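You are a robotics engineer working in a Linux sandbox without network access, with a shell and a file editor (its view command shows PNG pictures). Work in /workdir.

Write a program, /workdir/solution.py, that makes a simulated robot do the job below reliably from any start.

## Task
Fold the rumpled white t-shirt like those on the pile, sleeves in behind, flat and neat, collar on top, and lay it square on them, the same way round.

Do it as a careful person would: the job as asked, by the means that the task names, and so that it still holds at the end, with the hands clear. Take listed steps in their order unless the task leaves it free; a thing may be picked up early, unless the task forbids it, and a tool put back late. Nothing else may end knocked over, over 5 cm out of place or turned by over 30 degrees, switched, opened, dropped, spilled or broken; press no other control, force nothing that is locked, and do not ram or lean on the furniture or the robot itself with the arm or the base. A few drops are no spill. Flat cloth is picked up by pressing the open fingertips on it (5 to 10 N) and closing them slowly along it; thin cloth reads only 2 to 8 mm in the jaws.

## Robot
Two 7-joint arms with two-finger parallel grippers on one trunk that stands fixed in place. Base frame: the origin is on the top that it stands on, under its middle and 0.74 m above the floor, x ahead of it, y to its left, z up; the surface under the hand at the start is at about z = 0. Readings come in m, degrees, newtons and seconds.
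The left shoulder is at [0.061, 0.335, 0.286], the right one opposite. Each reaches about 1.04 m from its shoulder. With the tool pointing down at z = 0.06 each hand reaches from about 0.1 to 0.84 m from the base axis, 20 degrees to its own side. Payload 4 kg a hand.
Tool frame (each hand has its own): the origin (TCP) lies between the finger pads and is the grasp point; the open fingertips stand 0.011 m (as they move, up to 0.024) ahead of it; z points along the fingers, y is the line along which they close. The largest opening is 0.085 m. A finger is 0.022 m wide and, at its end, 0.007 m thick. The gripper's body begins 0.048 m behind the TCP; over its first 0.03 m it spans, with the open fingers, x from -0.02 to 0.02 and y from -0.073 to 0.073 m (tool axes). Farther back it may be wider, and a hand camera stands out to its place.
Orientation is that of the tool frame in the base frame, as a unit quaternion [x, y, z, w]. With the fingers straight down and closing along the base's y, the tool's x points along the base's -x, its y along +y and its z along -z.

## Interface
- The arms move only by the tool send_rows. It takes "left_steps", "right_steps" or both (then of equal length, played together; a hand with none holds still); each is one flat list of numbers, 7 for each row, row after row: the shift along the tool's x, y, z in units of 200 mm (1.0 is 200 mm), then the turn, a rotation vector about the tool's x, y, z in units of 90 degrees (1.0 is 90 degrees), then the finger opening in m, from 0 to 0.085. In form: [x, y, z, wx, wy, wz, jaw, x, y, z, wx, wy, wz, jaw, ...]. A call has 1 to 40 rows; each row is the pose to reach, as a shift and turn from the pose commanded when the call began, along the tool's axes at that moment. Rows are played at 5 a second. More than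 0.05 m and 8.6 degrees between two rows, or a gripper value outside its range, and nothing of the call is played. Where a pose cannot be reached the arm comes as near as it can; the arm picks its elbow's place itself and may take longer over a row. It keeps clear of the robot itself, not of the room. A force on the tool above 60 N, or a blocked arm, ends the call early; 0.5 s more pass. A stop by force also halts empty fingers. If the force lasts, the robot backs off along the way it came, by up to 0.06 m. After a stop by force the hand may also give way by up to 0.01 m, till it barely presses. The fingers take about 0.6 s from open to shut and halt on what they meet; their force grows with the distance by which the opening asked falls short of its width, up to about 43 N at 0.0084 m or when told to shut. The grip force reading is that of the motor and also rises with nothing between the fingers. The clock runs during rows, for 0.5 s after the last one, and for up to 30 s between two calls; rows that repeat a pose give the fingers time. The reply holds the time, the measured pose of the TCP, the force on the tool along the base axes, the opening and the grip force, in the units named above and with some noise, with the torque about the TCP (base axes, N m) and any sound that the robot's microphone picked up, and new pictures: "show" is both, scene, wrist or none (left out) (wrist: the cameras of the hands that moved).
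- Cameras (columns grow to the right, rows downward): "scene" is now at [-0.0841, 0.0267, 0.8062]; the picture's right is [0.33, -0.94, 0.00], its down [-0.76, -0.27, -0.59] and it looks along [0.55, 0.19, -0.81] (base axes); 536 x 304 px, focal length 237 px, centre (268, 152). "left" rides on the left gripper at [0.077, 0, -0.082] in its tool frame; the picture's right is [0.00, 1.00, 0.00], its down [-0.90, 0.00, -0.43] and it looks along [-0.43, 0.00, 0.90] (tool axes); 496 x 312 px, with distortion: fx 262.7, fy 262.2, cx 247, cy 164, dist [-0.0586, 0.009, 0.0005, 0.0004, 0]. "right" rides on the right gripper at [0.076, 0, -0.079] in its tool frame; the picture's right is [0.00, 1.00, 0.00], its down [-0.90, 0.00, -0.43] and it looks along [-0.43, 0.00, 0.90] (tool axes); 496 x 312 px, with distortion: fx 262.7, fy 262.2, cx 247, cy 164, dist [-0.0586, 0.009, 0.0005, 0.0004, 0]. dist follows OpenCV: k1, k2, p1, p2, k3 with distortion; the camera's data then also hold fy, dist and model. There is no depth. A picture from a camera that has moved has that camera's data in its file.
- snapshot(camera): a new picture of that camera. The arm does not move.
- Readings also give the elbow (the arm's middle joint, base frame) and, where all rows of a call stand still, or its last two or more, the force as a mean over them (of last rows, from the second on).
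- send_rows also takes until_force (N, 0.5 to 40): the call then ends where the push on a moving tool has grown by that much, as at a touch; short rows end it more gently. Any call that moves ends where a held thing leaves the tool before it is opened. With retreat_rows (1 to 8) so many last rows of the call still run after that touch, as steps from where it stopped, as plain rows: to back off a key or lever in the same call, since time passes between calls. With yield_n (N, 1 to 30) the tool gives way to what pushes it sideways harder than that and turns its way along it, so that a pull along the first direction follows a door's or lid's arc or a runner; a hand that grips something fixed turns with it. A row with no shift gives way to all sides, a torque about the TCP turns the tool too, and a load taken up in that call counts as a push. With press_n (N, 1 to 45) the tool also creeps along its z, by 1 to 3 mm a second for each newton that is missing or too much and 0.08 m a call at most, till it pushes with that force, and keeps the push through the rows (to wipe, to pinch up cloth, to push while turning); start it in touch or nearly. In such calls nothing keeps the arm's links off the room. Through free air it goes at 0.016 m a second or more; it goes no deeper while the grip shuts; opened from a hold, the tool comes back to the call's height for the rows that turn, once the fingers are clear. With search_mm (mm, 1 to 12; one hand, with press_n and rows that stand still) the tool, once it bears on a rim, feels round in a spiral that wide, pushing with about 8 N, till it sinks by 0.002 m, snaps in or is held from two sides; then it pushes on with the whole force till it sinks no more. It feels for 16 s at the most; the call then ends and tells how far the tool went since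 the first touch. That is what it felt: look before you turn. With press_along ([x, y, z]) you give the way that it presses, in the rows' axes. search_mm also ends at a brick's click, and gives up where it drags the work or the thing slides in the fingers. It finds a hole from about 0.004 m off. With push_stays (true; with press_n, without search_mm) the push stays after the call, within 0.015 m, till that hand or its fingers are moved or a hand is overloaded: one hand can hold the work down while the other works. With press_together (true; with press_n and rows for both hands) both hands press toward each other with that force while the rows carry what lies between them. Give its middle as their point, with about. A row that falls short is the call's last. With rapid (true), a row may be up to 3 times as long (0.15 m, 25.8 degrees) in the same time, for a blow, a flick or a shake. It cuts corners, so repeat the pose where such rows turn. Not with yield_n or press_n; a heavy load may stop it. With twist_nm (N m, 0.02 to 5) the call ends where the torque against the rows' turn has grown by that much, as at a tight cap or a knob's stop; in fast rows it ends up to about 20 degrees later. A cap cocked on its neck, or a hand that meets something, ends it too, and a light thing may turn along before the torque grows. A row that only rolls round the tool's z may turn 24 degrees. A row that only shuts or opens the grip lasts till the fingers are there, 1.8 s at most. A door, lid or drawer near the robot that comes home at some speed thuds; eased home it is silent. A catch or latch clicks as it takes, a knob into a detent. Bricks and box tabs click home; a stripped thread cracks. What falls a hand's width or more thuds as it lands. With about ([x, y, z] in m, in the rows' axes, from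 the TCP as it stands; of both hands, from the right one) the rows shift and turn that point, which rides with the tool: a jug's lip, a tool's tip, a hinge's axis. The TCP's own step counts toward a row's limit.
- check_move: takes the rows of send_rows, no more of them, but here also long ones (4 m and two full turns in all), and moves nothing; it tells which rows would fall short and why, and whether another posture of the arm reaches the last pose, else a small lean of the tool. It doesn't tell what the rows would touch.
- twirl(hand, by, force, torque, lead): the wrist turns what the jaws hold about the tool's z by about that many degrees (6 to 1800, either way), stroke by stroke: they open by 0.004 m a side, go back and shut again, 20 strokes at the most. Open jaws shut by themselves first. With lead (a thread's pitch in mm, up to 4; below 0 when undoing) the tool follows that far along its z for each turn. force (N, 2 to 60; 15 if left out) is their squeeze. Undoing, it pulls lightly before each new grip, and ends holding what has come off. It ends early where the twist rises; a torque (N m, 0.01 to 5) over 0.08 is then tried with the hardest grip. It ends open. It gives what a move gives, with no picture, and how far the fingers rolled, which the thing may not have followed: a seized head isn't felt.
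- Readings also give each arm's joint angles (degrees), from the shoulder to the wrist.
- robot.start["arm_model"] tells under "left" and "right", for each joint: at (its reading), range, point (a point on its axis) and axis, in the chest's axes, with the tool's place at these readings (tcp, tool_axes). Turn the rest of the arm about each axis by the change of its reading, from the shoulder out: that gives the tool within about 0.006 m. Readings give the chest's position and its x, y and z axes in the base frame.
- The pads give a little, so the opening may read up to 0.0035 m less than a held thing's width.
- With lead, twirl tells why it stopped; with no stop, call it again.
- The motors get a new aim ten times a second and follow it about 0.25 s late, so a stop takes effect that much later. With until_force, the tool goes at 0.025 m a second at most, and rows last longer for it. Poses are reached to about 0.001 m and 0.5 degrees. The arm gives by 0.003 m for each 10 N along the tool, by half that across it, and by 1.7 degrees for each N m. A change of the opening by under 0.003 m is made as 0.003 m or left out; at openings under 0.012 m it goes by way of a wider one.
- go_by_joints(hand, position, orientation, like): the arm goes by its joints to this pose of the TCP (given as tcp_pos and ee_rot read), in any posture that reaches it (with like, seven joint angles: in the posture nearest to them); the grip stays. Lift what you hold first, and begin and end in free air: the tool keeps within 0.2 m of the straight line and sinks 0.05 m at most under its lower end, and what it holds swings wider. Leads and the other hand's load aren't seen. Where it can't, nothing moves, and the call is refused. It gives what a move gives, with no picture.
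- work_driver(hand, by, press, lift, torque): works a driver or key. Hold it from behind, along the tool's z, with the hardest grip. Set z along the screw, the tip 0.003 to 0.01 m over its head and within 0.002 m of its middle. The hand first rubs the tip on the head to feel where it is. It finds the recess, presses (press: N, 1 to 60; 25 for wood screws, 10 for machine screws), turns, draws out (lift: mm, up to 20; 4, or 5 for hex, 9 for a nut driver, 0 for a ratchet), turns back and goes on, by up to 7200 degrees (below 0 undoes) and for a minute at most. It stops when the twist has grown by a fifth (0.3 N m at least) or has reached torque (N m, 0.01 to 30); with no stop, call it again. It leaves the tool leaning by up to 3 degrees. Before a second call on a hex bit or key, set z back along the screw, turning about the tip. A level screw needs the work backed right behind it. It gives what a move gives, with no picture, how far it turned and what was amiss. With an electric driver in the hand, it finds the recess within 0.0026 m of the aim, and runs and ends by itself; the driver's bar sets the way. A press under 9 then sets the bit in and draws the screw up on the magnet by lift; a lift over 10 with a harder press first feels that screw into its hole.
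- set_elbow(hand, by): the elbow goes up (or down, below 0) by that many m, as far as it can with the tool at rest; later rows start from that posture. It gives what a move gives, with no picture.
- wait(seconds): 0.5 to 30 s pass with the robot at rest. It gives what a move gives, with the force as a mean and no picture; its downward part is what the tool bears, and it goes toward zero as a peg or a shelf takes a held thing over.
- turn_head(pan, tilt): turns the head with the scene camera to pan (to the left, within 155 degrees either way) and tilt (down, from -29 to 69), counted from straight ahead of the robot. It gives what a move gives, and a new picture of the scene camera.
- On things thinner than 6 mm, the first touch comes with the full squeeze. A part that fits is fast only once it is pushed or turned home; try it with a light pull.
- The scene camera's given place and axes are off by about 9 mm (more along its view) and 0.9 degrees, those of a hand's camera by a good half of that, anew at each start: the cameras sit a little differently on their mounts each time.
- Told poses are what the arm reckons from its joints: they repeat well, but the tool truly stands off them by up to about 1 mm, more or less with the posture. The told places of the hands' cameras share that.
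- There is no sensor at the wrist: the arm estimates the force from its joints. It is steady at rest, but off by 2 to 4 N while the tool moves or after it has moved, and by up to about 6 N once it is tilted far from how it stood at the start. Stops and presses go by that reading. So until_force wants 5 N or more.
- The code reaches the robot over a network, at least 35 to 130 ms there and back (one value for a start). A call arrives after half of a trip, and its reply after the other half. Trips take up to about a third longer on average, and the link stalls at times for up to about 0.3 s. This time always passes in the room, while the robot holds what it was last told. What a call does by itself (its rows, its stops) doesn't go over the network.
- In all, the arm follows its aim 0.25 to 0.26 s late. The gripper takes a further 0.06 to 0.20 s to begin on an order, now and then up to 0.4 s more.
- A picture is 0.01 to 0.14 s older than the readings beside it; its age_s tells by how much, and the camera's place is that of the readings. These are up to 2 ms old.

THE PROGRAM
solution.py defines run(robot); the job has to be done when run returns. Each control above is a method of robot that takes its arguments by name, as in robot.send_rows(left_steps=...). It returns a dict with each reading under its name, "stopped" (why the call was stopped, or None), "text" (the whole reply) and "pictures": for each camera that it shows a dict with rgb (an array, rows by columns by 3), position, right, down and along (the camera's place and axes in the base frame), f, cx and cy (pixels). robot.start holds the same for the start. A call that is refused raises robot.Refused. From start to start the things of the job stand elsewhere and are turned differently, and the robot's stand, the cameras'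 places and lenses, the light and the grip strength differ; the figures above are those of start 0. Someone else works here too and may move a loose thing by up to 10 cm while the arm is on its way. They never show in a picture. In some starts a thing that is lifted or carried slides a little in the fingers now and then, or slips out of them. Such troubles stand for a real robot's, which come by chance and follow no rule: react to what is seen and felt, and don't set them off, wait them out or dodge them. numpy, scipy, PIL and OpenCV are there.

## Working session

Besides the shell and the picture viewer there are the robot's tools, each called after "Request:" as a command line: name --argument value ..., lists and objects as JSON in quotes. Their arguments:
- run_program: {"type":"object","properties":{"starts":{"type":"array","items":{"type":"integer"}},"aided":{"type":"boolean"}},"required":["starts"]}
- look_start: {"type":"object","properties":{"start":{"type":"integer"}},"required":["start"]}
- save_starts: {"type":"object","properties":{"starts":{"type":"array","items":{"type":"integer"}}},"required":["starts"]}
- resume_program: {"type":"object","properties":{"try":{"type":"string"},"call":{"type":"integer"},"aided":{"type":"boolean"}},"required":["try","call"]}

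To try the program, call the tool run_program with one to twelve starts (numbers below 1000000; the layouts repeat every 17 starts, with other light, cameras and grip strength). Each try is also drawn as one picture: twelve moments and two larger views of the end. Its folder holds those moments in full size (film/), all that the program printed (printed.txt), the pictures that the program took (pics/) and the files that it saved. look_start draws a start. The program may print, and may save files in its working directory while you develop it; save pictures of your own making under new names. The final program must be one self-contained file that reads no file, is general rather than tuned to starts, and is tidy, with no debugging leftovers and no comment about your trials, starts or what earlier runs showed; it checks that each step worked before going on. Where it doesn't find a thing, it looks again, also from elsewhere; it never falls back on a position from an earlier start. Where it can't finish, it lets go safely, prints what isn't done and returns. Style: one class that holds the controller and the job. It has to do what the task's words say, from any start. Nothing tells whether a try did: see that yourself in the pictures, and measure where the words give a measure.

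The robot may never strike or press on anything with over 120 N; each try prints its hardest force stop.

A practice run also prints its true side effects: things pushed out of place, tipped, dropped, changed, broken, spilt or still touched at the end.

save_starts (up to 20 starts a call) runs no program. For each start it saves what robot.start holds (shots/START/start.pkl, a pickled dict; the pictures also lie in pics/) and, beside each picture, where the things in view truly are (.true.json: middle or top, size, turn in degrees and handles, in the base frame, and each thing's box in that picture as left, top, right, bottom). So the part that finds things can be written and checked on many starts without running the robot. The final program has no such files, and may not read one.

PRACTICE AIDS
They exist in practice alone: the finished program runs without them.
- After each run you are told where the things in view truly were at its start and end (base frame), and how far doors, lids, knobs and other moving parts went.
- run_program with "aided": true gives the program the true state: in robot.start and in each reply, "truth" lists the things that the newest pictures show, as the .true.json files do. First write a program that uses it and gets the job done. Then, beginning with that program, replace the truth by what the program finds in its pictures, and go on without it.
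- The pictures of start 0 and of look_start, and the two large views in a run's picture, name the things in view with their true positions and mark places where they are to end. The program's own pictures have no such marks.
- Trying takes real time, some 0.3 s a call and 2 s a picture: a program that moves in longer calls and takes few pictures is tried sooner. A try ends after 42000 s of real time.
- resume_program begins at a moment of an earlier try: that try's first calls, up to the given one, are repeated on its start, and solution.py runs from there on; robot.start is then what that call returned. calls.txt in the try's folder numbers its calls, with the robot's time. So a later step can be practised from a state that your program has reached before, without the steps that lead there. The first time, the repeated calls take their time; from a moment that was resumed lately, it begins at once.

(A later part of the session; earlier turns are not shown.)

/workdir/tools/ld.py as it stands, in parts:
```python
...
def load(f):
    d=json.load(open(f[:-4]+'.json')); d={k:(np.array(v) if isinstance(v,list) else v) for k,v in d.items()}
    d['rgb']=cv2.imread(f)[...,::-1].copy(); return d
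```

```bash
cd /workdir && cat dev.py && cat solution.py && ls && ls tools && ls runs 2>/dev/null | tail -20; cat tools/rp.py; cat tools/mock.py; cat tools/e.py
```

```text
import sys,os,time,pickle,inspect,traceback
from job import *
import job
def draw(j,view,fit=None,dist=None,pts=(),half=0.33,txt='',centre=None):
    im=(view.rgb*(0.35+0.65*view.seen[...,None])).astype('u1')
    if fit is not None:
        loc=(view.cells-fit.origin)/fit.way
        d=dist(loc,*fit.rest); im[np.abs(d)<0.0013]=(255,0,0)
    for h in pts: im[np.abs(view.cells-h)<0.005]=(0,0,255)
    c=((view.centre if centre is None else centre)-view.cells[0,0])/CELL; n=int(half/CELL)
    im=cv2.getRectSubPix(im,(2*n,2*n),(float(round(c.imag)),float(round(c.real))))[::-1,::-1].copy()
    cv2.putText(im,txt,(2,12),0,0.4,(255,255,0),1); return im
def c2(z): return f'({z.real:.3f},{z.imag:.3f})'
def deg(w): return int(round(np.degrees(np.angle(w))))
def callers(n=4):
    f=sys._getframe(1); out=[]
    while f and len(out)<n:
        if f.f_code.co_filename.endswith('job.py') and not f.f_code.co_name.startswith('<'): out.append(f.f_code.co_name)
        f=f.f_back
    return out
class Logged:
    def __init__(s,r,dev): s.r,s.dev,s.start,s.Refused,s.n=r,dev,r.start,r.Refused,0
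    def __getattr__(s,name):
        def f(**k):
            t=time.time(); s.n+=1
            try: n=getattr(s.r,name)(**k)
            except s.Refused as e: print('  REFUSED',name,e); raise
            if name=='check_move':
                if 'every row' not in n['text']: print('  CHECK',n['text'][:300])
                return n
            rows=max([len(v)//7 for a,v in k.items() if a.endswith('_steps')]+[0])
            l=f"[{s.n}] t={n['time_s']:.1f} real={time.time()-t:.0f} {name if name!='send_rows' else rows} {'<'.join(callers())}"+(f" STOP={n['stopped']}" if n['stopped'] else '')
            for h in HANDS:
                if h+'_steps' in k or k.get('hand')==h:
                    l+=f"\n     {h[0]} {np.round(n[h+'_tcp_pos'],3).tolist()} F{n[h+'_contact_force']} w{n[h+'_grip_width']} g{n[h+'_grip_force']} q{np.round(n[h+'_joint angles']).astype(int).tolist()}"
                    if 'like' in k and np.abs(np.array(k['like'])-n[h+'_joint angles']).max()>5: l+=f" UNLIKE {np.round(k['like']).astype(int).tolist()}"
            for x in n['text'].split('\n'):
                if 'reach' in x or 'sound' in x.lower() or 'left the' in x: l+='\n   !! '+x
            print(l); s.last=n
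            if s.dev.budget and n['time_s']>s.dev.budget or time.time()-s.dev.t0>s.dev.real_budget: raise TimeoutError
            return n
        return f
class Dev(ShirtFolder):
    dry=False; mock=False; fake=None; budget=None; real_budget=1e9; shape='D'; face=1; pic=0; save=True
    def __init__(s,robot):
        s.t0=time.time(); super().__init__(Logged(robot,s)); s.costs=[]
    def keep(s,tag,im):
        s.pic+=1
        if s.save: cv2.imwrite(f'v{s.pic:02d}_{tag}.png',im[...,::-1])
    def truth(s):
        for t in s.now.get('truth') or []:
            if 'white' in t['name']: print('   TRUE',{k:v for k,v in t.items() if k not in('name','box')})
    def find_table(s):
        super().find_table(); print('edges',[(deg(n),round(float(d),3),bool(w)) for n,d,w in s.edges])
    def refine_edges(s,*a):
        old=list(s.edges); super().refine_edges(*a)
        if any(abs(x[1]-y[1])>0.004 for x,y in zip(old,s.edges)): print('edges',[(deg(n),round(float(d),3),bool(w)) for n,d,w in s.edges])
    def pile_in_view(s,*a):
        b=super().pile_in_view(*a)
        print('pile',b and f'{c2(b.centre)} {deg(b.way)} {b.length:.3f}x{b.width:.3f} top {b.top:.3f} fill {b.fill:.2f}',[(t['centre'],t['yaw']) for t in s.now.get('truth') or [] if 'yaw' in t])
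        return b
    def look(s,*a):
        v=super().look(*a); print('LOOK',c2(v.centre),f'area {v.mask.sum()*CELL**2:.3f} cut {len(v.cut)}'); s.truth(); s.view=v
        if s.save and not s.dry: pickle.dump((v.cells[0,0],v.rgb.astype('u1'),np.packbits(v.mask),np.packbits(v.seen),np.packbits(v.ink),np.packbits(v.free)),open(f'look{s.robot.n:03d}.pkl','wb'))
        return v
    def flaws(s,v,sh):
        r=super().flaws(v,sh); t=f'flat m{sh.match:.2f} e{sh.miss*1e3:.1f} '+' '.join(f'{k[:3]}{x:.1f}' for k,x in r.items()); print(t,c2(sh.origin),deg(sh.way))
        if 'shape' not in r: s.keep('flat',draw(s,v,sh,s.pattern_distance,txt=t))
        return r
    def recognise(s,v):
        s.fit=f=super().recognise(v); print(f'crease m{f.match:.2f} e{f.miss*1e3:.1f}',np.round(f.rest,2)); return f
    def plan_laying(s,v,pairs,wanted):
        f=s.fit; t=' '.join(p.name+('-up' if dot(p.front,p.inward)>0 else '-down') for p in pairs); print('pairs',t)
        if pairs: s.keep('pair',draw(s,v,f,lambda at,a,d:s.creased_distance(at,np.exp(1j*a),d),[h for p in pairs for h in p.held],txt=f'm{f.match:.2f} '+t))
        s.pairs=pairs; r=super().plan_laying(v,pairs,wanted)
        if r: print('laid by',r.name,'drag',r.drag,'cost',r.cost.round(1),'best folding place cost',s.folding_places[2].min().round(2))
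        return r
    def refit(s,v,way,*g):
        f=super().refit(v,way,*g); t=f'sides {np.round(f.rest,3)} m{f.match:.2f} {deg(f.way/way)}'; print(t,c2(f.origin))
        s.keep('side',draw(s,v,f,lambda at,a,b:np.max([s.pattern_distance(at),at.imag-a,-at.imag-b],axis=0),txt=t)); return f
    def box_round(s,v,m):
        b=super().box_round(v,m); who=callers(1)[0]
        if who in('packet',):
            t=f'{b.length:.3f}x{b.width:.3f} fill {b.fill:.2f}'; print('box',t,c2(b.centre),deg(b.way))
            s.keep(who,draw(s,v,SimpleNamespace(origin=0,way=1,rest=[]),lambda at:box_distance(at,b),txt=t,centre=b.centre))
        return b
    def inspect(s):
        r=super().inspect(); print('INSPECT',np.round(r,3).tolist(),s.pile.length/2,s.pile.width/2); s.truth()
        if s.dry: return r
        s.shoot('top'); c=s.pile.centre; h=min(HANDS,key=lambda h:abs(place(s.pose_of(h))-c)); out=unit(c-BASE[h])
        for i,(off,z) in enumerate(((0,0.3),(0.2j,0.3),(-0.2j,0.3))):
            with s.recovering():
                if s.room(c+off*out,False)>-0.15: s.watch(c+off*out,z,[h]); s.shoot(f'side{i}')
        with s.recovering():
            e=pose(c-out*0.3,0.17,np.angle(out),out*np.radians(72),0.085); q=s.follow(h,s.posture(h,e),np.array([e,e]))[-1]
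            if s.strain(h,q,e)[0]<6: s.travel({h:q,OTHER[h]:s.parking(OTHER[h],q[None],c)[0]}); s.move({h:[s.pose_of(h)]},'wrist'); s.shoot('low')
            s.watch(c,0.42,[h])
        return r
    def shoot(s,tag):
        for h,p in s.now['pictures'].items(): s.keep('end_'+tag,np.asarray(p['rgb'])); pickle.dump((dict(p),vars(s.pile)),open(f'v{s.pic:02d}_end_{tag}.pkl','wb'))
    def top_view(s,cam,cells,*a,**k):
        v=super().top_view(cam,cells,*a,**k)
        if s.dry and s.fake and cam!='scene' and not {'find_pile','measure_pile','inspect','pile_in_view','check_walls'}&set(callers()):
            v.cloth,v.ink=s.fake(cells); v.rgb[v.cloth]=220
        return v
    def holds(s,h):
        return (s.jaw[h]==0) if s.dry else super().holds(h)
    def still_there(s,*a):
        r=super().still_there(*a)
        if not r: print('   not there!')
        return r or s.dry
    def audit(s,Q):
        n=max(len(q) for q in Q.values()); Q={h:Q[h] if h in Q else np.tile(s.joints(h),(n,1)) for h in HANDS}
        (a,A),(b,B)=(s.strain(h,Q[h]) for h in HANDS); c=s.clash(A[:,None],B[:,None])[:,0,0]
        if max(a.max(),b.max(),c.max())>1.5:
            print(f'   audit {callers(3)}: left {a.max():.1f}@{a.argmax()} right {b.max():.1f}@{b.argmax()} clash {c.max():.1f}@{c.argmax()} of {len(a)}')
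        s.costs.append(max(a.max(),b.max(),c.max()))
    def route(s,goals):
        moves=super().route(goals); keep=s.now; s.now=dict(keep)
        for h,q in moves:
            s.audit({h:np.linspace(s.joints(h),q,25)}); s.now[h+'_joint angles']=np.degrees(q)
        s.now=keep; return moves
    def move(s,ways,show=None):
        rows=s.rows_through(ways); s.audit({h:s.follow(h,s.joints(h),r) for h,r in rows.items()})
        if s.dry and not s.mock:
            ways={h:[changed(p,z=max(p[2],0.1)) for p in w] for h,w in ways.items()}
        super().move(ways,show)
    def handle(s,ch,*a,**k):
        who=callers(1)[0].replace('spread_out','lay_face_down'); s.chosen=ch
        print('HANDLE',who,f'cost {ch.cost:.1f} total {ch.total:.1f}',{str(h):[c2(place(w[0])),int(np.degrees(abs(place(w[1][4:])))),c2(place(w[-3])),int(np.degrees(w[-1][3]-w[0][3])),int(np.degrees(abs(place(w[-3][4:]))))] for h,w in zip(ch.hands,ch.poses)})
        if who in('draw_out','open_up'): s.keep(who,draw(s,s.view,pts=place(ch.poses[:,0]),txt=f'{who} c{ch.cost:.1f}'))
        super().handle(ch,*a,**k); s.faked=(who,ch)
        if not s.dry: return
        ends=place(ch.poses[:,-3]); go=unit(np.mean(ends-place(ch.poses[:,-4])))
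        ink=lambda l:(np.abs(l-0.27)<0.05)
        if who=='draw_out':
            g=ends[0]+0.03*go; s.fake=lambda at:((lambda l:(l.real>0)&(l.real<0.48)&(np.abs(l.imag)<np.minimum(np.minimum(l.real,0.48-l.real)*0.9+0.015,0.07)))((at-(g-0.48*go))/go),at.real>9)
        elif who=='open_up':
            A,B=(0.29+0.22j,0.02-0.135j) if s.shape=='D' else (0.30+0.21j,0.30-0.21j)
            n=1j*unit(A-B); n=n if (n.real<0)==(s.shape=='D') else -n; off=dot(A-MIDDLE,n)+0.01
            w=go/n; o=ends.mean()-w*(A+B)/2
            s.fake=lambda at:(s.creased_distance((at-o)/w,n,off)<0,ink((at-o)/w-(0.03 if s.shape=='D' else -0.04))&(s.face>0))
        elif who=='lay_face_down':
            sh=any(p.name=='shoulders' and abs(p.held.mean()-place(ch.poses[:,0]).mean())<0.01 for p in s.pairs)
            w=go if sh else -go; o=ends.mean()-w*(0.389-BITE if sh else BITE); s.lim={1:1,-1:1}; s.span=[-1,1]; s.o,s.w=o,w
            s.fake=lambda at:((lambda l:(s.pattern_distance(l)<0)&(l.imag<s.lim[1])&(-l.imag<s.lim[-1])&(l.real>s.span[0])&(l.real<s.span[1]))((at-o)/w),at.real>9)
        elif who=='fold':
            d=go/s.w
            if abs(d.imag)>0.7: s.lim[-int(np.sign(d.imag))]=0.093
            else: s.span=[0.205,1] if d.real>0 else [-1,0.215]
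def main(robot,cls=Dev,**kw):
    sys.stdout=open('log.txt','w',buffering=1); print(kw)
    d=cls(robot); d.__dict__.update(kw)
    try: d.run(); print('END')
    except TimeoutError: print('BUDGET')
    except Exception: print(traceback.format_exc())
    return d
import sys,os
sys.path.insert(0,'/workdir')
def run(robot):
    import dev
    k=int(os.getcwd().split('start')[-1]); i=[51,52,53,57,58,60,55,56,64,207,59,61].index(k)
    dev.main(robot,real_budget=6300,CARRY_HEM=i%2==0,PACKET_BITE=(0.022,0.034)[(i//2)%2],WANT_HEM=i<8)
__pycache__
dev.py
job.py
lib.py
old_job1.py
old_job2.py
old_job3.py
pics
runs
shots
solution.py
start0
tools
view
__pycache__
a1.py
a2.py
big.py
col.py
col2.py
col3.py
col4.py
col5.py
cover.py
e.py
edges.pkl
grips.py
ik.py
kin.py
layouts.pkl
ld.py
looks.py
mklay.py
mock.py
mont.py
refused.py
replay.py
rp.py
sheet.py
summ.py
sv.py
t1.py
t_fit.py
t_flat.py
t_flaws.py
t_pile.py
t_table.py
times.py
top.py
top2.py
why.py
whyplace.py
014_start42
014_start43
014_start45
014_start46
014_start47
014_start49
015_start0
016_start35
017_start207
017_start51
017_start52
017_start53
017_start55
017_start56
017_start57
017_start58
017_start59
017_start60
017_start61
017_start64
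import sys,pickle,re,glob; sys.path[:0]=['/workdir','/workdir/tools']
from job import *; import dev; from dev import c2,deg,draw
from looks import loadlook
class Refused(Exception): pass
def folder(run,k):
    log=open(f'runs/{run}_start{k}/log.txt').read()
    j=ShirtFolder(SimpleNamespace(start=pickle.load(open(f'shots/{k%17}/start.pkl','rb')),Refused=Refused))
    j.edges=[(np.exp(1j*np.radians(a)),d,w) for a,d,w in eval(re.findall(r'^edges (.*)',log,re.M)[-1])]
    x,y,a,l,w,t=map(float,re.findall(r'^pile \((\S+),(\S+)\) (\S+) (\S+)x(\S+) top (\S+)',log,re.M)[-1])
    j.pile=SimpleNamespace(centre=complex(x,y),way=np.exp(1j*np.radians(a)),length=l,width=w,top=t); return j
def view_of(j,run,k,n):
    o,rgb,m,s,i,fr=loadlook(f'runs/{run}_start{k}/look{n:03d}.pkl'); st=np.arange(len(m))*CELL
    v=SimpleNamespace(cells=o+st[:,None]+1j*st,rgb=rgb.astype('f4'),seen=s,visible=s,ink=i,free=fr,cloth=m); return j.outlined(v,m)
def all_looks(run):
    for d in sorted(glob.glob(f'runs/{run}_*')):
        k=int(d.split('start')[1]); log=open(d+'/log.txt').read().split('\nLOOK ')[1:]
        for f,l in zip(sorted(glob.glob(d+'/look*.pkl')),log):
            tr=re.search(r"TRUE (.*)",l); yield k,int(f[-7:-4]),eval(tr[1]) if tr else None,l
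import sys,pickle,time,json,io,contextlib; sys.path[:0]=['/workdir','/workdir/tools']
from dev import *
class Refused(Exception): pass
class Mock:
    Refused=Refused
    def __init__(s,k):
        s.start=pickle.load(open(f'shots/{k}/start.pkl','rb')); s.s=dict(s.start); s.active=0
    def reply(s,show=()):
        d=dict(s.s); d['pictures']={}
        for h in show:
            R=Rotation.from_quat(d[h+'_ee_rot']); p=dict(s.start['pictures'][h])
            p.update(rgb=np.zeros((312,496,3),'u1')+np.array([200,166,125],'u1'),position=d[h+'_tcp_pos']+R.apply([0.077,0,-0.082]),right=R.apply([0,1,0]),down=R.apply([-0.902,0,-0.4315]),along=R.apply([-0.4315,0,0.902])); d['pictures'][h]=p
        return d
    def setq(s,h,q):
        P,_,T=s.dev.chain(h,q); s.s[h+'_joint angles']=np.degrees(q); s.s[h+'_tcp_pos']=P[7]; s.s[h+'_ee_rot']=Rotation.from_matrix(T).as_quat(); s.s[h+'_elbow']=P[3]
    def go_by_joints(s,hand,position,orientation,like):
        s.s['time_s']+=1+np.abs(np.array(like)-s.s[hand+'_joint angles']).max()/21.5; s.setq(hand,np.radians(like)); return s.reply()
    def check_move(s,**k):
        assert all(len(v)<=280 for v in k.values()); return {'text':'every row is in reach'}
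    def send_rows(s,show=None,**k):
        hs=[]
        for h in HANDS:
            if h+'_steps' not in k: continue
            r=np.array(k[h+'_steps']).reshape(-1,7); hs.append(h); assert 1<=len(r)<=40
            R=Rotation.from_quat(s.s[h+'_ee_rot']); P=np.vstack([np.zeros(3),r[:,:3]*0.2]); Q=Rotation.from_rotvec(np.vstack([np.zeros(3),r[:,3:6]*np.pi/2]))
            assert np.linalg.norm(np.diff(P,axis=0),axis=1).max()<0.05 and np.degrees((Q[:-1].inv()*Q[1:]).magnitude()).max()<8.6,'row too long'
            assert r[:,6].min()>=0 and r[:,6].max()<=0.085
            p0=np.array(s.s[h+'_tcp_pos'])
            ps=[ShirtFolder.pose_of(SimpleNamespace(now={h+'_tcp_pos':p0+R.apply(a),h+'_ee_rot':(R*q).as_quat()},jaw={h:0}),h) for a,q in zip(P[1:],Q[1:])]
            s.setq(h,s.dev.follow(h,np.radians(s.s[h+'_joint angles']),np.array(ps+ps[-1:]*2))[-1])
            s.s[h+'_grip_width']=r[-1,6]; s.s[h+'_grip_force']=30
        s.s['time_s']+=len(r)*0.2+0.6
        if any(np.array(v)[6::7].min()==0 for v in k.values()): s.active+=len(r)*0.2+0.6
        return s.reply(hs if show else ())
class M(Dev):
    dry=mock=True; save=False
    def find_table(s): pass
    def find_pile(s): pass
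    def pile_has_moved(s): s.watch(s.pile.centre,0.42); return False
    def inspect(s): pass
def setup(k,**kw):
    r=Mock(k); d=M(r); r.dev=d; d.__dict__.update(kw); L=pickle.load(open('tools/layouts.pkl','rb'))[k]
    d.edges=list(L['edges']); d.pile=SimpleNamespace(**L['pile']); c=L['heap']; d.last_seen=c
    d.fake=lambda at:((np.abs((at-c).real)<0.09)&(np.abs((at-c).imag)<0.1),at.real>9); return r,d
def plot(d,k,shapes):
    cells=grid(0.35,0.75,0.005); im=np.zeros(cells.shape+(3,),'u1')+60; im[d.room(cells)>0]=(200,166,125)
    for f,col in shapes:
        m=f(cells)[0]; im[m&~grown(m,-1)]=col
    im=im[::-1,::-1].copy(); cv2.putText(im,k,(2,12),0,0.45,(255,255,0),1); return im
if __name__=='__main__':
    T=[]; ks=[int(x) for x in sys.argv[1].split(',')]
    for k in ks:
        for shape,face in eval(sys.argv[2]):
            r,d=setup(k,shape=shape,face=face); shapes=[]; orig=d.look
            def look(*a):
                f=d.fake; m=f(grid(0.35,0.75,0.005)); shapes.append((lambda c,m=m:m,[(0,0,0),(0,0,255),(255,0,0),(0,120,0),(0,120,0),(0,120,0)][min(len(shapes),5)])); return orig(*a)
            d.look=look; t=time.time(); b=io.StringIO()
            with contextlib.redirect_stdout(b):
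                try: d.run()
                except Exception: print('TRACE',traceback.format_exc())
            open(f'view/mock{k}{shape}{face}.txt','w').write(b.getvalue())
            print('costs',__import__('re').findall(r'HANDLE (\w\w\w\w)\w* cost ([\d.]+)',b.getvalue())); print(f'== {k} {shape} {face} cpu {time.time()-t:.0f} sim {r.s["time_s"]:.0f} active {r.active:.0f} carries {b.getvalue().count("HANDLE")} max {max(d.costs):.1f}')
            for l in b.getvalue().split('\n'):
                if any(x in l for x in ('again','over:','not done')) or ('audit' in l and max(float(x.split('@')[0].split()[-1]) for x in __import__('re').findall(r' [\d.]+@',l))>7): print('  ',l)
            if 'TRACE' in b.getvalue(): print('\n'.join(b.getvalue().split('TRACE')[1].split('\n')[-9:])); sys.exit()
            T.append(plot(d,f'{k} {shape} {face}',shapes[:3]+shapes[-1:]))
    while len(T)%6: T.append(T[0]*0)
    cv2.imwrite('view/s.png',np.vstack([np.hstack(T[i:i+6]) for i in range(0,len(T),6)])[...,::-1])
class Ed:
    def __init__(s,f): s.f=f; s.s=open(f).read()
    def rep(s,a,b,n=1):
        assert s.s.count(a)>=1,a
        assert n is None or s.s.count(a)==n,(s.s.count(a),a)
        s.s=s.s.replace(a,b)
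    def between(s,a,b,new):
        i=s.s.index(a); j=s.s.index(b,i); s.s=s.s[:i]+new+s.s[j:]
    def save(s): open(s.f,'w').write(s.s)
```

```bash
cd /workdir; ls runs/017_start60; grep -n "" runs/017_start60/calls.txt | sed -n 90,175p | cut -c1-160
```

```text
calls.txt
film.png
log.txt
look024.pkl
look040.pkl
look054.pkl
look070.pkl
look084.pkl
look097.pkl
look110.pkl
look121.pkl
look134.pkl
look143.pkl
printed.txt
solution.py
v01_draw_out.png
v02_draw_out.png
v03_open_up.png
v04_pair.png
v05_flat.png
v06_pair.png
v07_flat.png
v08_side.png
v09_side.png
v10_packet.png
v11_packet.png
v12_end_top.pkl
v12_end_top.png
v13_end_side0.pkl
v13_end_side0.png
v14_end_side1.pkl
v14_end_side1.png
v15_end_side2.pkl
v15_end_side2.png
90:90 269.8 s send_rows
91:91 271.3 s send_rows
92:92 276.4 s go_by_joints
93:93 278.5 s go_by_joints
94:94 282.8 s go_by_joints
95:95 284.8 s go_by_joints
96:96 285.9 s send_rows
97:97 289.6 s go_by_joints
98:98 291.7 s go_by_joints
99:99 295.4 s go_by_joints
100:100 296.7 s send_rows
101:101 296.8 s check_move
102:102 299.4 s send_rows
103:103 304.3 s send_rows
104:104 308.7 s go_by_joints
105:105 312.4 s go_by_joints
106:106 313.6 s send_rows
107:107 316.6 s go_by_joints
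108:108 320.4 s go_by_joints
109:109 321.8 s send_rows
110:110 327.5 s go_by_joints
111:111 332.4 s go_by_joints
112:112 333.7 s send_rows
113:113 333.7 s check_move
114:114 336.3 s send_rows
115:115 340.3 s send_rows
116:116 344.6 s go_by_joints
117:117 348.3 s go_by_joints
118:118 349.5 s send_rows
119:119 352.1 s go_by_joints
120:120 352.9 s send_rows
121:121 355.8 s go_by_joints
122:122 356.9 s go_by_joints
123:123 363.6 s go_by_joints
124:124 365.4 s go_by_joints
125:125 366.6 s send_rows
126:126 366.7 s check_move
127:127 369.3 s send_rows
128:128 374.6 s send_rows
129:129 382.4 s go_by_joints
130:130 386.9 s go_by_joints
131:131 388.2 s send_rows
132:132 390.7 s go_by_joints
133:133 391.9 s send_rows
134:134 394.9 s go_by_joints
135:135 395.9 s send_rows
136:136 396.9 s send_rows
137:137 398.2 s go_by_joints
138:138 399.0 s send_rows
139:139 401.5 s go_by_joints
140:140 405.2 s go_by_joints
141:141 406.0 s send_rows
142:142 409.9 s go_by_joints
143:143 411.1 s send_rows
144:144 411.2 s check_move
145:145 413.7 s send_rows
146:146 422.5 s send_rows
147:147 423.4 s send_rows
148:148 425.5 s go_by_joints
149:149 426.6 s send_rows
150:150 428.9 s go_by_joints
151:151 429.7 s send_rows
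152:152 431.8 s go_by_joints
153:153 432.6 s send_rows
154:154 435.6 s go_by_joints
155:155 436.3 s send_rows
156:156 438.6 s go_by_joints
157:157 439.4 s send_rows
```

```bash
cd /workdir && cat runs/017_start60/log.txt | cut -c1-220 | sed -n '/^\[96\]/,$p' | head -230
```

```text
[96] t=284.8 real=6 go_by_joints travel<watch<look<spread_out
     l [0.09, -0.029, 0.3] F[-0.9, -1.8, 1.5] w0.0304 g0.1 q[82, 8, -3, 99, 0, 73, -1]
[97] t=285.9 real=5 1 move<watch<look<spread_out
     r [0.347, 0.081, 0.457] F[-0.7, -0.5, 0.0] w0.0852 g0.0 q[54, 13, -2, 68, 0, 81, 0]
edges [(45, 1.009, False), (135, 0.27, False), (-135, 0.75, True), (-45, 0.524, True)]
LOOK (0.375,0.133) area 0.138 cut 0
   TRUE {'centre': [0.381, 0.137, 0.005], 'corners': [[0.201, 0.279, 0.01], [0.242, -0.098, 0.002], [0.552, -0.071, 0.008], [0.532, 0.291, 0.01]], 'top_z': 0.029, 'own_corners': [[0.552, -0.071, 0.008], [0.25, -0.097, 0.
flat m0.95 e4.0 ple0.1 cor0.0 end0.0 pla0.8 (0.392,-0.076) 94
HANDLE fold cost 3.3 total 3.3 {'right': ['(0.263,-0.054)', 10, '(0.343,-0.049)', 0, 0], 'left': ['(0.191,0.218)', 32, '(0.377,0.231)', 0, 0]}
[98] t=289.6 real=11 go_by_joints travel<approach<handle<fold
     l [0.191, 0.218, 0.125] F[-2.0, -1.3, 3.2] w0.0304 g0.0 q[62, 24, 0, 130, 15, 57, 12]
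[99] t=291.7 real=7 go_by_joints travel<approach<handle<fold
     r [0.413, 0.025, 0.3] F[-0.3, -0.2, 0.7] w0.0852 g0.1 q[44, 27, -1, 73, 0, 80, 0]
[100] t=295.4 real=13 go_by_joints travel<approach<handle<fold
     r [0.263, -0.054, 0.125] F[0.7, 0.1, 1.4] w0.0852 g0.1 q[45, 17, -2, 128, -15, 29, 60]
[101] t=296.7 real=6 1 move<approach<handle<fold
     l [0.19, 0.218, 0.125] F[-1.5, -0.9, 3.1] w0.0304 g0.0 q[62, 24, 0, 130, 15, 57, 12]
     r [0.264, -0.055, 0.125] F[0.1, 0.1, 0.1] w0.0296 g0.0 q[46, 17, -2, 128, -14, 28, 59]
[103] t=299.4 real=109 10 move<go<pinch<handle
     l [0.19, 0.218, 0.028] F[-4.3, -2.2, 8.9] w0.002 g43.9 q[63, 41, 1, 132, 19, 38, 6]
     r [0.264, -0.054, 0.027] F[-0.6, 0.9, 5.1] w0.0024 g43.5 q[41, 34, -9, 133, -18, 7, 64]
[104] t=304.3 real=171 16 move<handle<fold<fold_sides
     l [0.408, 0.233, 0.136] F[-0.8, -0.3, 0.3] w0.03 g0.1 q[6, 22, -11, 117, 5, 42, 65]
     r [0.374, -0.048, 0.134] F[1.3, 0.1, 1.0] w0.0304 g0.0 q[49, 28, 11, 106, -7, 47, 59]
[105] t=308.7 real=12 go_by_joints travel<watch<look<fold_sides
     l [0.386, 0.481, 0.3] F[-1.7, -3.3, 1.3] w0.03 g0.1 q[-21, 8, 5, 99, -1, 72, 1]
[106] t=312.4 real=11 go_by_joints travel<watch<look<fold_sides
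     r [0.35, 0.094, 0.457] F[0.7, 0.8, -0.6] w0.0304 g0.0 q[57, 14, 2, 66, 0, 81, 0]
[107] t=313.6 real=4 1 move<watch<look<fold_sides
     r [0.35, 0.094, 0.457] F[0.4, 0.8, -0.6] w0.0852 g0.1 q[57, 14, 2, 66, 0, 81, 0]
[108] t=316.6 real=9 go_by_joints travel<watch<look<fold_sides
     r [0.09, 0.029, 0.299] F[-0.6, -0.7, 0.3] w0.0852 g0.0 q[80, 8, -6, 99, 1, 72, -1] UNLIKE [85, 8, 0, 99, 0, 73, 0]
[109] t=320.4 real=12 go_by_joints travel<watch<look<fold_sides
     l [0.394, -0.047, 0.458] F[-0.2, -0.5, 0.4] w0.03 g0.2 q[46, 13, -3, 68, 1, 80, -1]
[110] t=321.8 real=5 1 move<watch<look<fold_sides
     l [0.394, -0.046, 0.458] F[-0.6, -1.2, 0.6] w0.0852 g0.0 q[46, 13, -3, 68, 1, 80, -1]
edges [(45, 1.009, False), (135, 0.27, False), (-135, 0.75, True), (-45, 0.548, True)]
LOOK (0.414,0.119) area 0.116 cut 0
   TRUE {'centre': [0.406, 0.134, 0.006], 'corners': [[0.28, 0.318, 0.011], [0.314, -0.101, 0.012], [0.555, -0.072, 0.009], [0.532, 0.291, 0.01]], 'top_z': 0.031, 'own_corners': [[0.555, -0.072, 0.009], [0.365, -0.086, 0
sides [0.102 0.199] m0.91 3 (0.408,-0.098)
HANDLE fold cost 0.0 total 0.0 {'right': ['(0.532,-0.053)', 0, '(0.433,-0.065)', 0, 0], 'left': ['(0.543,0.229)', 0, '(0.358,0.207)', 0, 0]}
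[111] t=327.5 real=17 go_by_joints travel<approach<handle<fold
     l [0.543, 0.229, 0.125] F[-0.5, -2.9, 0.0] w0.0852 g0.1 q[12, 36, 0, 92, 0, 52, 71]
[112] t=332.4 real=15 go_by_joints travel<approach<handle<fold
     r [0.532, -0.053, 0.125] F[-0.2, 0.5, 1.5] w0.0852 g0.0 q[30, 42, 0, 80, 0, 58, 67]
[113] t=333.7 real=5 1 move<approach<handle<fold
     l [0.543, 0.229, 0.125] F[-1.3, -2.6, 0.9] w0.03 g0.1 q[11, 36, 0, 92, 0, 52, 72]
     r [0.532, -0.053, 0.125] F[-0.8, 0.3, 1.7] w0.03 g0.0 q[30, 42, 0, 80, 0, 58, 66]
[115] t=336.3 real=146 10 move<go<pinch<handle
     l [0.546, 0.23, 0.027] F[0.9, -1.2, 6.4] w0.004 g14.6 q[11, 45, -1, 96, 1, 39, 71]
     r [0.533, -0.052, 0.027] F[1.4, -0.8, 4.2] w0.0028 g43.9 q[31, 50, 1, 84, 0, 45, 67]
[116] t=340.3 real=295 15 move<handle<fold<fold_sides
     l [0.325, 0.203, 0.135] F[-0.6, -1.4, -0.7] w0.03 g0.0 q[24, 14, -1, 128, 0, 38, 58]
     r [0.402, -0.069, 0.135] F[-0.5, -0.7, 0.3] w0.0296 g0.1 q[38, 28, 1, 104, -1, 48, 60]
[117] t=344.6 real=39 go_by_joints travel<watch<look<fold_sides
     l [0.374, 0.142, 0.457] F[-1.7, -1.6, -0.3] w0.03 g0.1 q[29, -6, -1, 88, 0, 80, 0]
[118] t=348.3 real=14 go_by_joints travel<watch<look<fold_sides
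     r [0.09, 0.028, 0.3] F[-0.2, 0.2, 1.2] w0.0296 g0.0 q[83, 8, -3, 99, 0, 73, 0]
[119] t=349.5 real=5 1 move<watch<look<fold_sides
     l [0.374, 0.142, 0.457] F[-1.6, -1.8, -0.1] w0.0852 g0.1 q[29, -6, -1, 88, 0, 80, 0]
[120] t=352.1 real=9 go_by_joints travel<watch<look<fold_sides
     l [0.39, 0.333, 0.465] F[-0.5, -1.1, 0.8] w0.0852 g0.0 q[3, -5, 3, 83, 0, 91, 0]
[121] t=352.9 real=3 1 move<watch<look<fold_sides
     l [0.39, 0.332, 0.465] F[-0.6, -1.2, 0.7] w0.0852 g0.0 q[3, -5, 3, 83, 0, 91, 0]
LOOK (0.375,0.108) area 0.080 cut 0
   TRUE {'centre': [0.37, 0.13, 0.008], 'corners': [[0.276, 0.317, 0.011], [0.314, -0.101, 0.012], [0.484, -0.082, 0.012], [0.416, 0.348, 0.002]], 'top_z': 0.044, 'own_corners': [[0.42, -0.083, 0.014], [0.365, -0.087, 0.
sides [0.098 0.085] m0.92 1 (0.407,-0.103)
HANDLE fold cost 2.3 total 3.7 {'left': ['(0.412,0.309)', 21, '(0.465,-0.104)', 0, 10], 'right': ['(0.301,0.293)', 0, '(0.354,-0.119)', 0, 9]}
[122] t=355.8 real=10 go_by_joints travel<approach<handle<fold
     l [0.408, 0.422, 0.3] F[-1.5, -2.2, 1.8] w0.0852 g0.2 q[-14, 8, 2, 99, 0, 73, 0]
[123] t=356.9 real=4 go_by_joints travel<approach<handle<fold
     r [0.152, 0.018, 0.3] F[-1.5, 0.0, 0.6] w0.0296 g0.1 q[76, 8, 1, 99, 0, 73, 0]
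[124] t=363.6 real=23 go_by_joints travel<approach<handle<fold
     r [0.301, 0.293, 0.125] F[-1.2, 0.3, 0.9] w0.0296 g0.0 q[69, 59, 1, 44, -1, 77, 119]
[125] t=365.4 real=8 go_by_joints travel<approach<handle<fold
     l [0.411, 0.309, 0.125] F[-1.4, -1.9, 2.2] w0.0852 g0.0 q[-4, 33, 0, 102, -9, 64, -18]
[126] t=366.6 real=7 1 move<approach<handle<fold
     l [0.413, 0.309, 0.125] F[-2.0, -1.1, 1.4] w0.03 g0.2 q[-4, 33, 0, 102, -9, 64, -18]
     r [0.301, 0.293, 0.125] F[-1.5, 0.2, 0.8] w0.0296 g0.1 q[69, 59, 1, 44, -1, 77, 119]
[128] t=369.3 real=169 10 move<go<pinch<handle
     l [0.41, 0.311, 0.03] F[-4.1, 0.4, 9.3] w0.0032 g11.0 q[-4, 44, 0, 106, -10, 50, -15]
     r [0.302, 0.294, 0.028] F[0.2, -0.8, 5.3] w0.0036 g43.9 q[68, 65, 0, 49, 0, 66, 118]
[129] t=374.6 real=249 21 move<handle<fold<fold_in_half
     l [0.471, -0.135, 0.141] F[-1.5, -2.2, 1.7] w0.0304 g0.0 q[50, 50, 4, 59, -4, 71, -74]
     r [0.358, -0.148, 0.143] F[-2.3, 0.1, -0.2] w0.0304 g0.1 q[62, 12, 24, 136, 22, 16, 128]
[130] t=382.4 real=22 go_by_joints travel<watch<pile_has_moved<stack
     r [0.226, -0.091, 0.18] F[0.3, -0.1, 0.8] w0.0304 g0.0 q[58, 8, 2, 125, 0, 47, 0]
[131] t=386.9 real=14 go_by_joints travel<watch<pile_has_moved<stack
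     l [0.551, 0.54, 0.318] F[-0.7, -1.7, -0.5] w0.0304 g0.0 q[-21, 18, 3, 86, -2, 57, 2]
[132] t=388.2 real=6 1 move<watch<pile_has_moved<stack
     l [0.551, 0.54, 0.317] F[-0.6, -1.4, -0.2] w0.0848 g0.1 q[-21, 18, 3, 86, -2, 57, 2]
pile (0.594,0.558) -38 0.224x0.189 top 0.039 fill 0.93 [([0.589, 0.556, 0.031], -129.0), ([0.604, 0.553, 0.01], -131.0)]
[133] t=390.7 real=7 go_by_joints travel<watch<look<packet
     r [0.36, -0.017, 0.318] F[-1.2, -0.2, -1.2] w0.0304 g0.0 q[51, 4, 6, 103, -1, 53, 1] UNLIKE [46, 5, 0, 103, 0, 53, 0]
[134] t=391.9 real=4 1 move<watch<look<packet
     r [0.36, -0.017, 0.318] F[-1.1, -0.3, -1.3] w0.0852 g0.0 q[51, 4, 6, 103, -1, 53, 1]
edges [(45, 1.009, False), (135, 0.27, False), (-135, 0.75, True), (-45, 0.526, True)]
LOOK (0.386,-0.014) area 0.037 cut 0
   TRUE {'centre': [0.391, -0.013, 0.014], 'corners': [[0.282, 0.064, 0.018], [0.352, -0.149, 0.015], [0.49, -0.123, 0.013], [0.46, 0.098, 0.023]], 'top_z': 0.042, 'own_corners': [[0.416, -0.077, 0.01], [0.375, -0.077, 0
box 0.229x0.178 fill 0.90 (0.384,-0.019) 98
HANDLE stack cost 0.1 total 0.1 {'left': ['(0.372,0.072)', 0, '(0.516,0.618)', 44, 0]}
   audit ['travel', 'approach', 'handle']: left 0.0@0 right 2.7@0 clash 0.0@0 of 25
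[135] t=394.9 real=10 go_by_joints travel<approach<handle<stack
     r [0.188, 0.154, 0.3] F[-0.2, -0.6, 0.7] w0.0852 g0.1 q[74, 27, -2, 72, 1, 81, -1]
  REFUSED go_by_joints it found no way there; nothing moved
trying again: the right hand cannot get there: it found no way there; nothing moved
[137] t=395.9 real=3 2 move<let_go<recovering<stack
     l [0.551, 0.541, 0.317] F[-0.6, -1.5, -0.1] w0.0848 g0.2 q[-21, 18, 3, 86, -2, 57, 2]
[138] t=396.9 real=3 2 move<let_go<recovering<stack
     r [0.188, 0.153, 0.3] F[-0.2, -0.5, 0.8] w0.0852 g0.0 q[74, 27, -2, 72, 1, 81, -1]
[139] t=398.2 real=4 go_by_joints travel<watch<pile_has_moved<stack
     l [0.551, 0.541, 0.317] F[-0.5, -1.4, -0.2] w0.0848 g0.1 q[-21, 18, 3, 86, -2, 57, 2]
[140] t=399.0 real=3 1 move<watch<pile_has_moved<stack
     l [0.551, 0.541, 0.317] F[-0.6, -1.4, 0.0] w0.0848 g0.0 q[-21, 18, 3, 86, -2, 57, 2]
pile (0.594,0.559) -40 0.224x0.189 top 0.039 fill 0.93 [([0.589, 0.556, 0.031], -129.0), ([0.604, 0.553, 0.01], -131.0)]
[141] t=401.5 real=9 go_by_joints travel<watch<look<packet
     r [0.089, 0.029, 0.3] F[0.7, 1.1, 1.1] w0.0852 g0.0 q[81, 8, -5, 99, 1, 73, -1]
[142] t=405.2 real=13 go_by_joints travel<watch<look<packet
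     l [0.354, 0.02, 0.318] F[0.1, -1.8, 0.2] w0.0848 g0.2 q[39, 4, -8, 104, 1, 53, -1] UNLIKE [46, 4, 0, 104, 0, 53, 0]
[143] t=406.0 real=3 1 move<watch<look<packet
     l [0.354, 0.02, 0.318] F[0.1, -1.7, 0.2] w0.0848 g0.0 q[39, 4, -8, 104, 1, 53, -1]
LOOK (0.392,-0.027) area 0.041 cut 0
   TRUE {'centre': [0.391, -0.013, 0.014], 'corners': [[0.282, 0.064, 0.018], [0.352, -0.149, 0.015], [0.49, -0.123, 0.013], [0.46, 0.098, 0.023]], 'top_z': 0.042, 'own_corners': [[0.416, -0.077, 0.01], [0.375, -0.077, 0
box 0.241x0.187 fill 0.89 (0.390,-0.032) 98
HANDLE stack cost 0.1 total -0.3 {'left': ['(0.376,0.066)', 0, '(0.514,0.626)', 42, 0]}
[144] t=409.9 real=12 go_by_joints travel<approach<handle<stack
     l [0.376, 0.066, 0.124] F[-1.1, -2.4, 1.6] w0.0848 g0.0 q[41, 27, 1, 109, -1, 44, -47]
[145] t=411.1 real=5 1 move<approach<handle<stack
     l [0.376, 0.065, 0.126] F[-0.7, -1.9, 0.9] w0.0304 g0.0 q[41, 27, 1, 108, -1, 44, -47]
[147] t=413.7 real=166 10 move<go<pinch<handle
     l [0.376, 0.066, 0.029] F[-1.5, -0.4, 5.0] w0.0036 g44.0 q[41, 39, 2, 113, -2, 29, -46]
[148] t=422.5 real=365 40 move<handle<stack<run
     l [0.514, 0.625, 0.147] F[-0.1, -1.7, -1.0] w0.0296 g0.0 q[-25, 40, 14, 80, -11, 62, -9]
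[149] t=423.4 real=4 1 move<handle<stack<run
     l [0.514, 0.626, 0.181] F[-1.5, -2.0, 0.4] w0.0296 g0.1 q[-25, 38, 15, 78, -10, 66, -10]
[150] t=425.5 real=6 go_by_joints travel<watch<inspect<run
     l [0.551, 0.54, 0.318] F[-0.1, -1.6, 0.5] w0.0296 g0.0 q[-23, 18, 1, 86, 0, 57, 1]
[151] t=426.6 real=4 1 move<watch<inspect<run
     l [0.551, 0.541, 0.317] F[-0.1, -1.0, 0.2] w0.0852 g0.1 q[-23, 18, 1, 86, -1, 57, 1]
INSPECT [[-0.113, 0.136], [-0.088, 0.099]] 0.11184515457358864 0.09470336318901672
   TRUE {'centre': [0.597, 0.563, 0.061], 'corners': [[0.562, 0.678, 0.044], [0.493, 0.558, 0.052], [0.636, 0.427, 0.06], [0.729, 0.561, 0.051]], 'top_z': 0.09, 'own_corners': [[0.648, 0.555, 0.06], [0.633, 0.51, 0.057],
[152] t=428.9 real=7 go_by_joints travel<watch<run
     l [0.551, 0.541, 0.197] F[-1.4, -2.5, 0.9] w0.0852 g0.0 q[-23, 25, 1, 100, -1, 36, 1]
[153] t=429.7 real=3 1 move<watch<run
     l [0.552, 0.541, 0.197] F[-1.5, -2.8, 0.9] w0.0852 g0.0 q[-23, 25, 1, 100, -1, 37, 1]
[154] t=431.8 real=7 go_by_joints travel<watch<run
     l [0.481, 0.712, 0.197] F[0.1, -2.1, 2.1] w0.0852 g0.0 q[-42, 29, 0, 93, -1, 39, 1]
[155] t=432.6 real=3 1 move<watch<run
     l [0.481, 0.712, 0.198] F[-0.1, -2.0, 1.9] w0.0852 g0.0 q[-42, 28, 0, 93, -1, 39, 1]
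[156] t=435.6 real=9 go_by_joints travel<watch<run
     l [0.627, 0.372, 0.198] F[-0.7, -1.2, 0.5] w0.0852 g0.0 q[-4, 29, 0, 93, 0, 40, 0]
[157] t=436.3 real=3 1 move<watch<run
     l [0.627, 0.372, 0.198] F[-0.9, -1.3, 0.5] w0.0852 g0.0 q[-4, 28, 0, 93, 0, 40, 0]
[158] t=438.6 real=6 go_by_joints travel<watch<run
     l [0.552, 0.541, 0.318] F[0.7, -2.4, 0.2] w0.0852 g0.1 q[-23, 18, 1, 86, -1, 57, 0]
[159] t=439.4 real=3 1 move<watch<run
     l [0.552, 0.541, 0.317] F[0.6, -2.2, 0.2] w0.0852 g0.1 q[-23, 18, 1, 86, -1, 57, 0]
END
```

View /workdir/runs/017_start60/film.png

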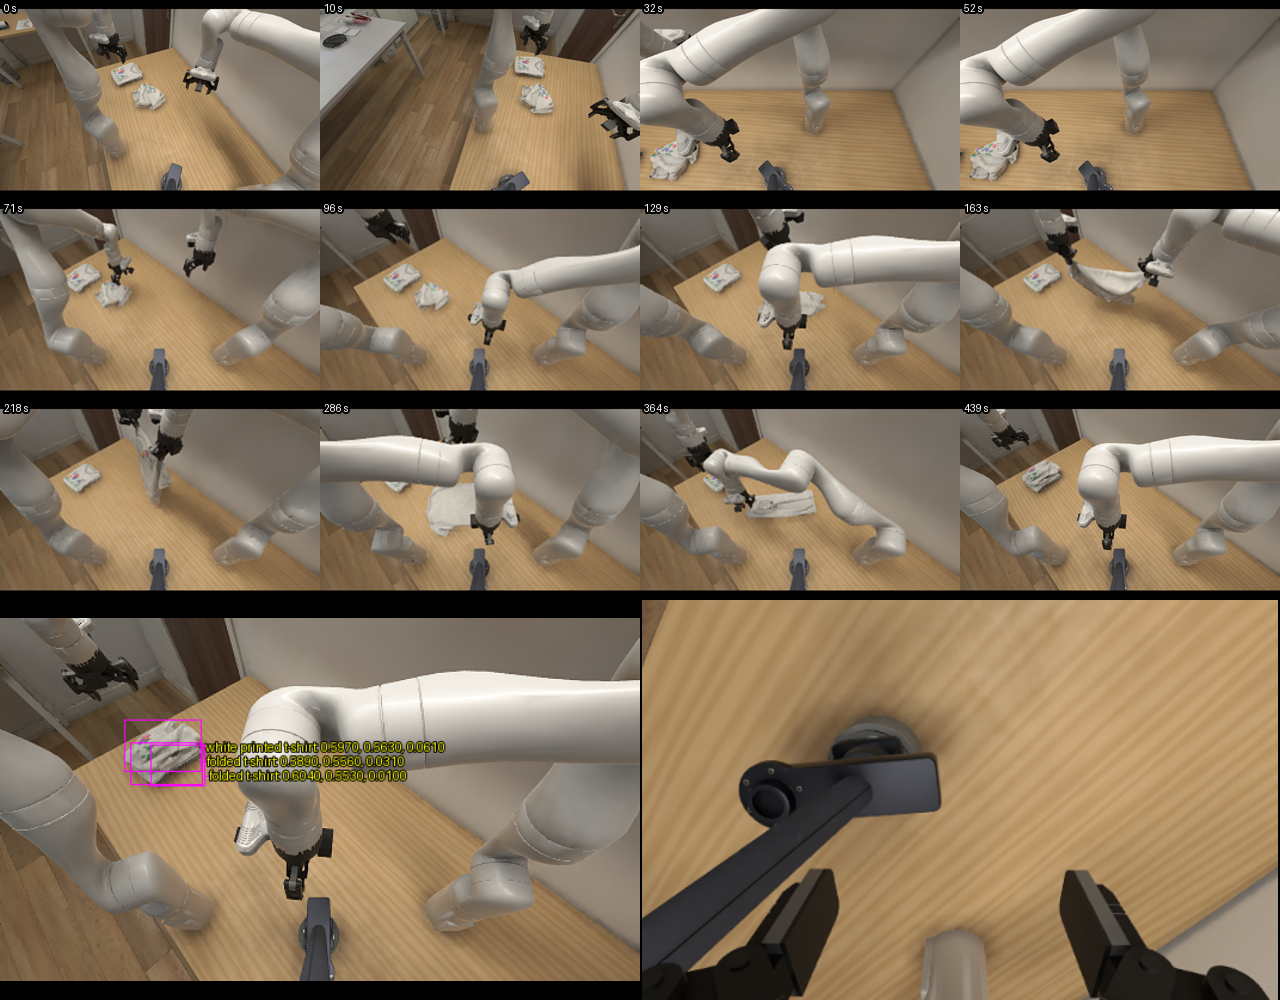

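```bash
cd /workdir && cat tools/sheet.py; python3 tools/sheet.py view/s.png 1 3 runs/017_start60/v12_end_top.png runs/017_start60/v13_end_side0.png runs/017_start60/v15_end_side2.png runs/017_start60/v09_side.png runs/017_start60/v10_packet.png runs/017_start60/v11_packet.png; python3 - <<'E'
import pickle,numpy as np
L=pickle.load(open('/workdir/tools/layouts.pkl','rb'))
for k,l in (L.items() if isinstance(L,dict) else enumerate(L)):
    p=l['pile']; c=p['centre']
    print(k,'pile',np.round(c,2),int(np.degrees(np.angle(p['way']))),'dL %.2f dR %.2f'%(abs(c-0.06-0.33j),abs(c-0.06+0.33j)),'heap',np.round(l['heap'],2),[(int(round(np.degrees(np.angle(n)))),round(float(d),2),'W' if w else '') for n,d,w in l['edges']])
E
```

```text
import sys,glob,cv2,numpy as np,os
# sheet.py out scale cols files...
out,sc,cols=sys.argv[1],float(sys.argv[2]),int(sys.argv[3]); T=[]
for f in sys.argv[4:]:
    im=cv2.imread(f)
    if im is None: continue
    im=cv2.resize(im,None,fx=sc,fy=sc,interpolation=cv2.INTER_AREA if sc<1 else cv2.INTER_CUBIC)
    cv2.putText(im,f.replace('runs/','').replace('pics/','').replace('start','').replace('.png',''),(3,12),0,0.42,(0,0,255),1); T.append(im)
H=max(t.shape[0] for t in T); W=max(t.shape[1] for t in T)
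T=[cv2.copyMakeBorder(t,0,H-t.shape[0],0,W-t.shape[1],0) for t in T]
while len(T)%cols: T.append(T[0]*0)
cv2.imwrite(out,np.vstack([np.hstack(T[i:i+cols]) for i in range(0,len(T),cols)]))
0 pile (0.5+0.67j) -43 dL 0.56 dR 1.09 heap (0.44+0.3j) [(46, 1.02, ''), (136, 0.27, ''), (-135, 0.75, 'W'), (-44, 0.54, 'W')]
1 pile (0.32+0.42j) -39 dL 0.28 dR 0.80 heap (0.19+0.13j) [(46, 0.69, ''), (136, 0.26, ''), (-135, 1.04, 'W'), (-44, 0.52, 'W')]
2 pile (0.48+0.6j) -42 dL 0.50 dR 1.02 heap (0.38+0.32j) [(45, 0.97, ''), (135, 0.27, ''), (-135, 0.81, 'W'), (-45, 0.55, 'W')]
3 pile (0.25+0.23j) 1 dL 0.21 dR 0.59 heap (0.24-0.06j) [(1, 0.71, 'W'), (91, 0.41, ''), (-179, 0.06, ''), (-89, 0.71, '')]
4 pile (0.47-0.28j) -131 dL 0.74 dR 0.41 heap (0.17-0.14j) [(44, 0.35, ''), (134, 1.02, 'W'), (-136, 0.42, 'W'), (-45, 0.68, '')]
5 pile (0.52+0.76j) -45 dL 0.63 dR 1.18 heap (0.34-0.29j) [(45, 0.35, ''), (135, 0.82, 'W'), (-135, 0.42, 'W'), (-45, 0.88, '')]
7 pile (0.47+0.74j) -44 dL 0.58 dR 1.14 heap (0.34+0.49j) [(44, 1.05, ''), (134, 0.37, ''), (-136, 0.7, 'W'), (-46, 0.44, 'W')]
8 pile (0.58-0.28j) -139 dL 0.80 dR 0.52 heap (0.27-0.19j) [(46, 0.35, ''), (136, 0.95, 'W'), (-135, 0.44, 'W'), (-44, 0.81, '')]
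9 pile (0.59+0.56j) -39 dL 0.58 dR 1.03 heap (0.45+0.31j) [(44, 0.97, ''), (134, 0.27, ''), (-136, 0.74, 'W'), (-45, 0.53, 'W')]
10 pile (0.48-0.26j) -138 dL 0.72 dR 0.43 heap (0.18-0.14j) [(45, 0.35, ''), (135, 1.06, 'W'), (-135, 0.45, 'W'), (-45, 0.71, '')]
12 pile (0.65-0.34j) -126 dL 0.89 dR 0.59 heap (0.33-0.29j) [(44, 0.35, ''), (134, 0.85, 'W'), (-136, 0.43, 'W'), (-45, 0.88, '')]
16 pile (0.52-0.25j) -126 dL 0.74 dR 0.47 heap (0.21-0.09j) [(44, 0.35, ''), (134, 1.05, 'W'), (-136, 0.46, 'W'), (-46, 0.7, '')]
```

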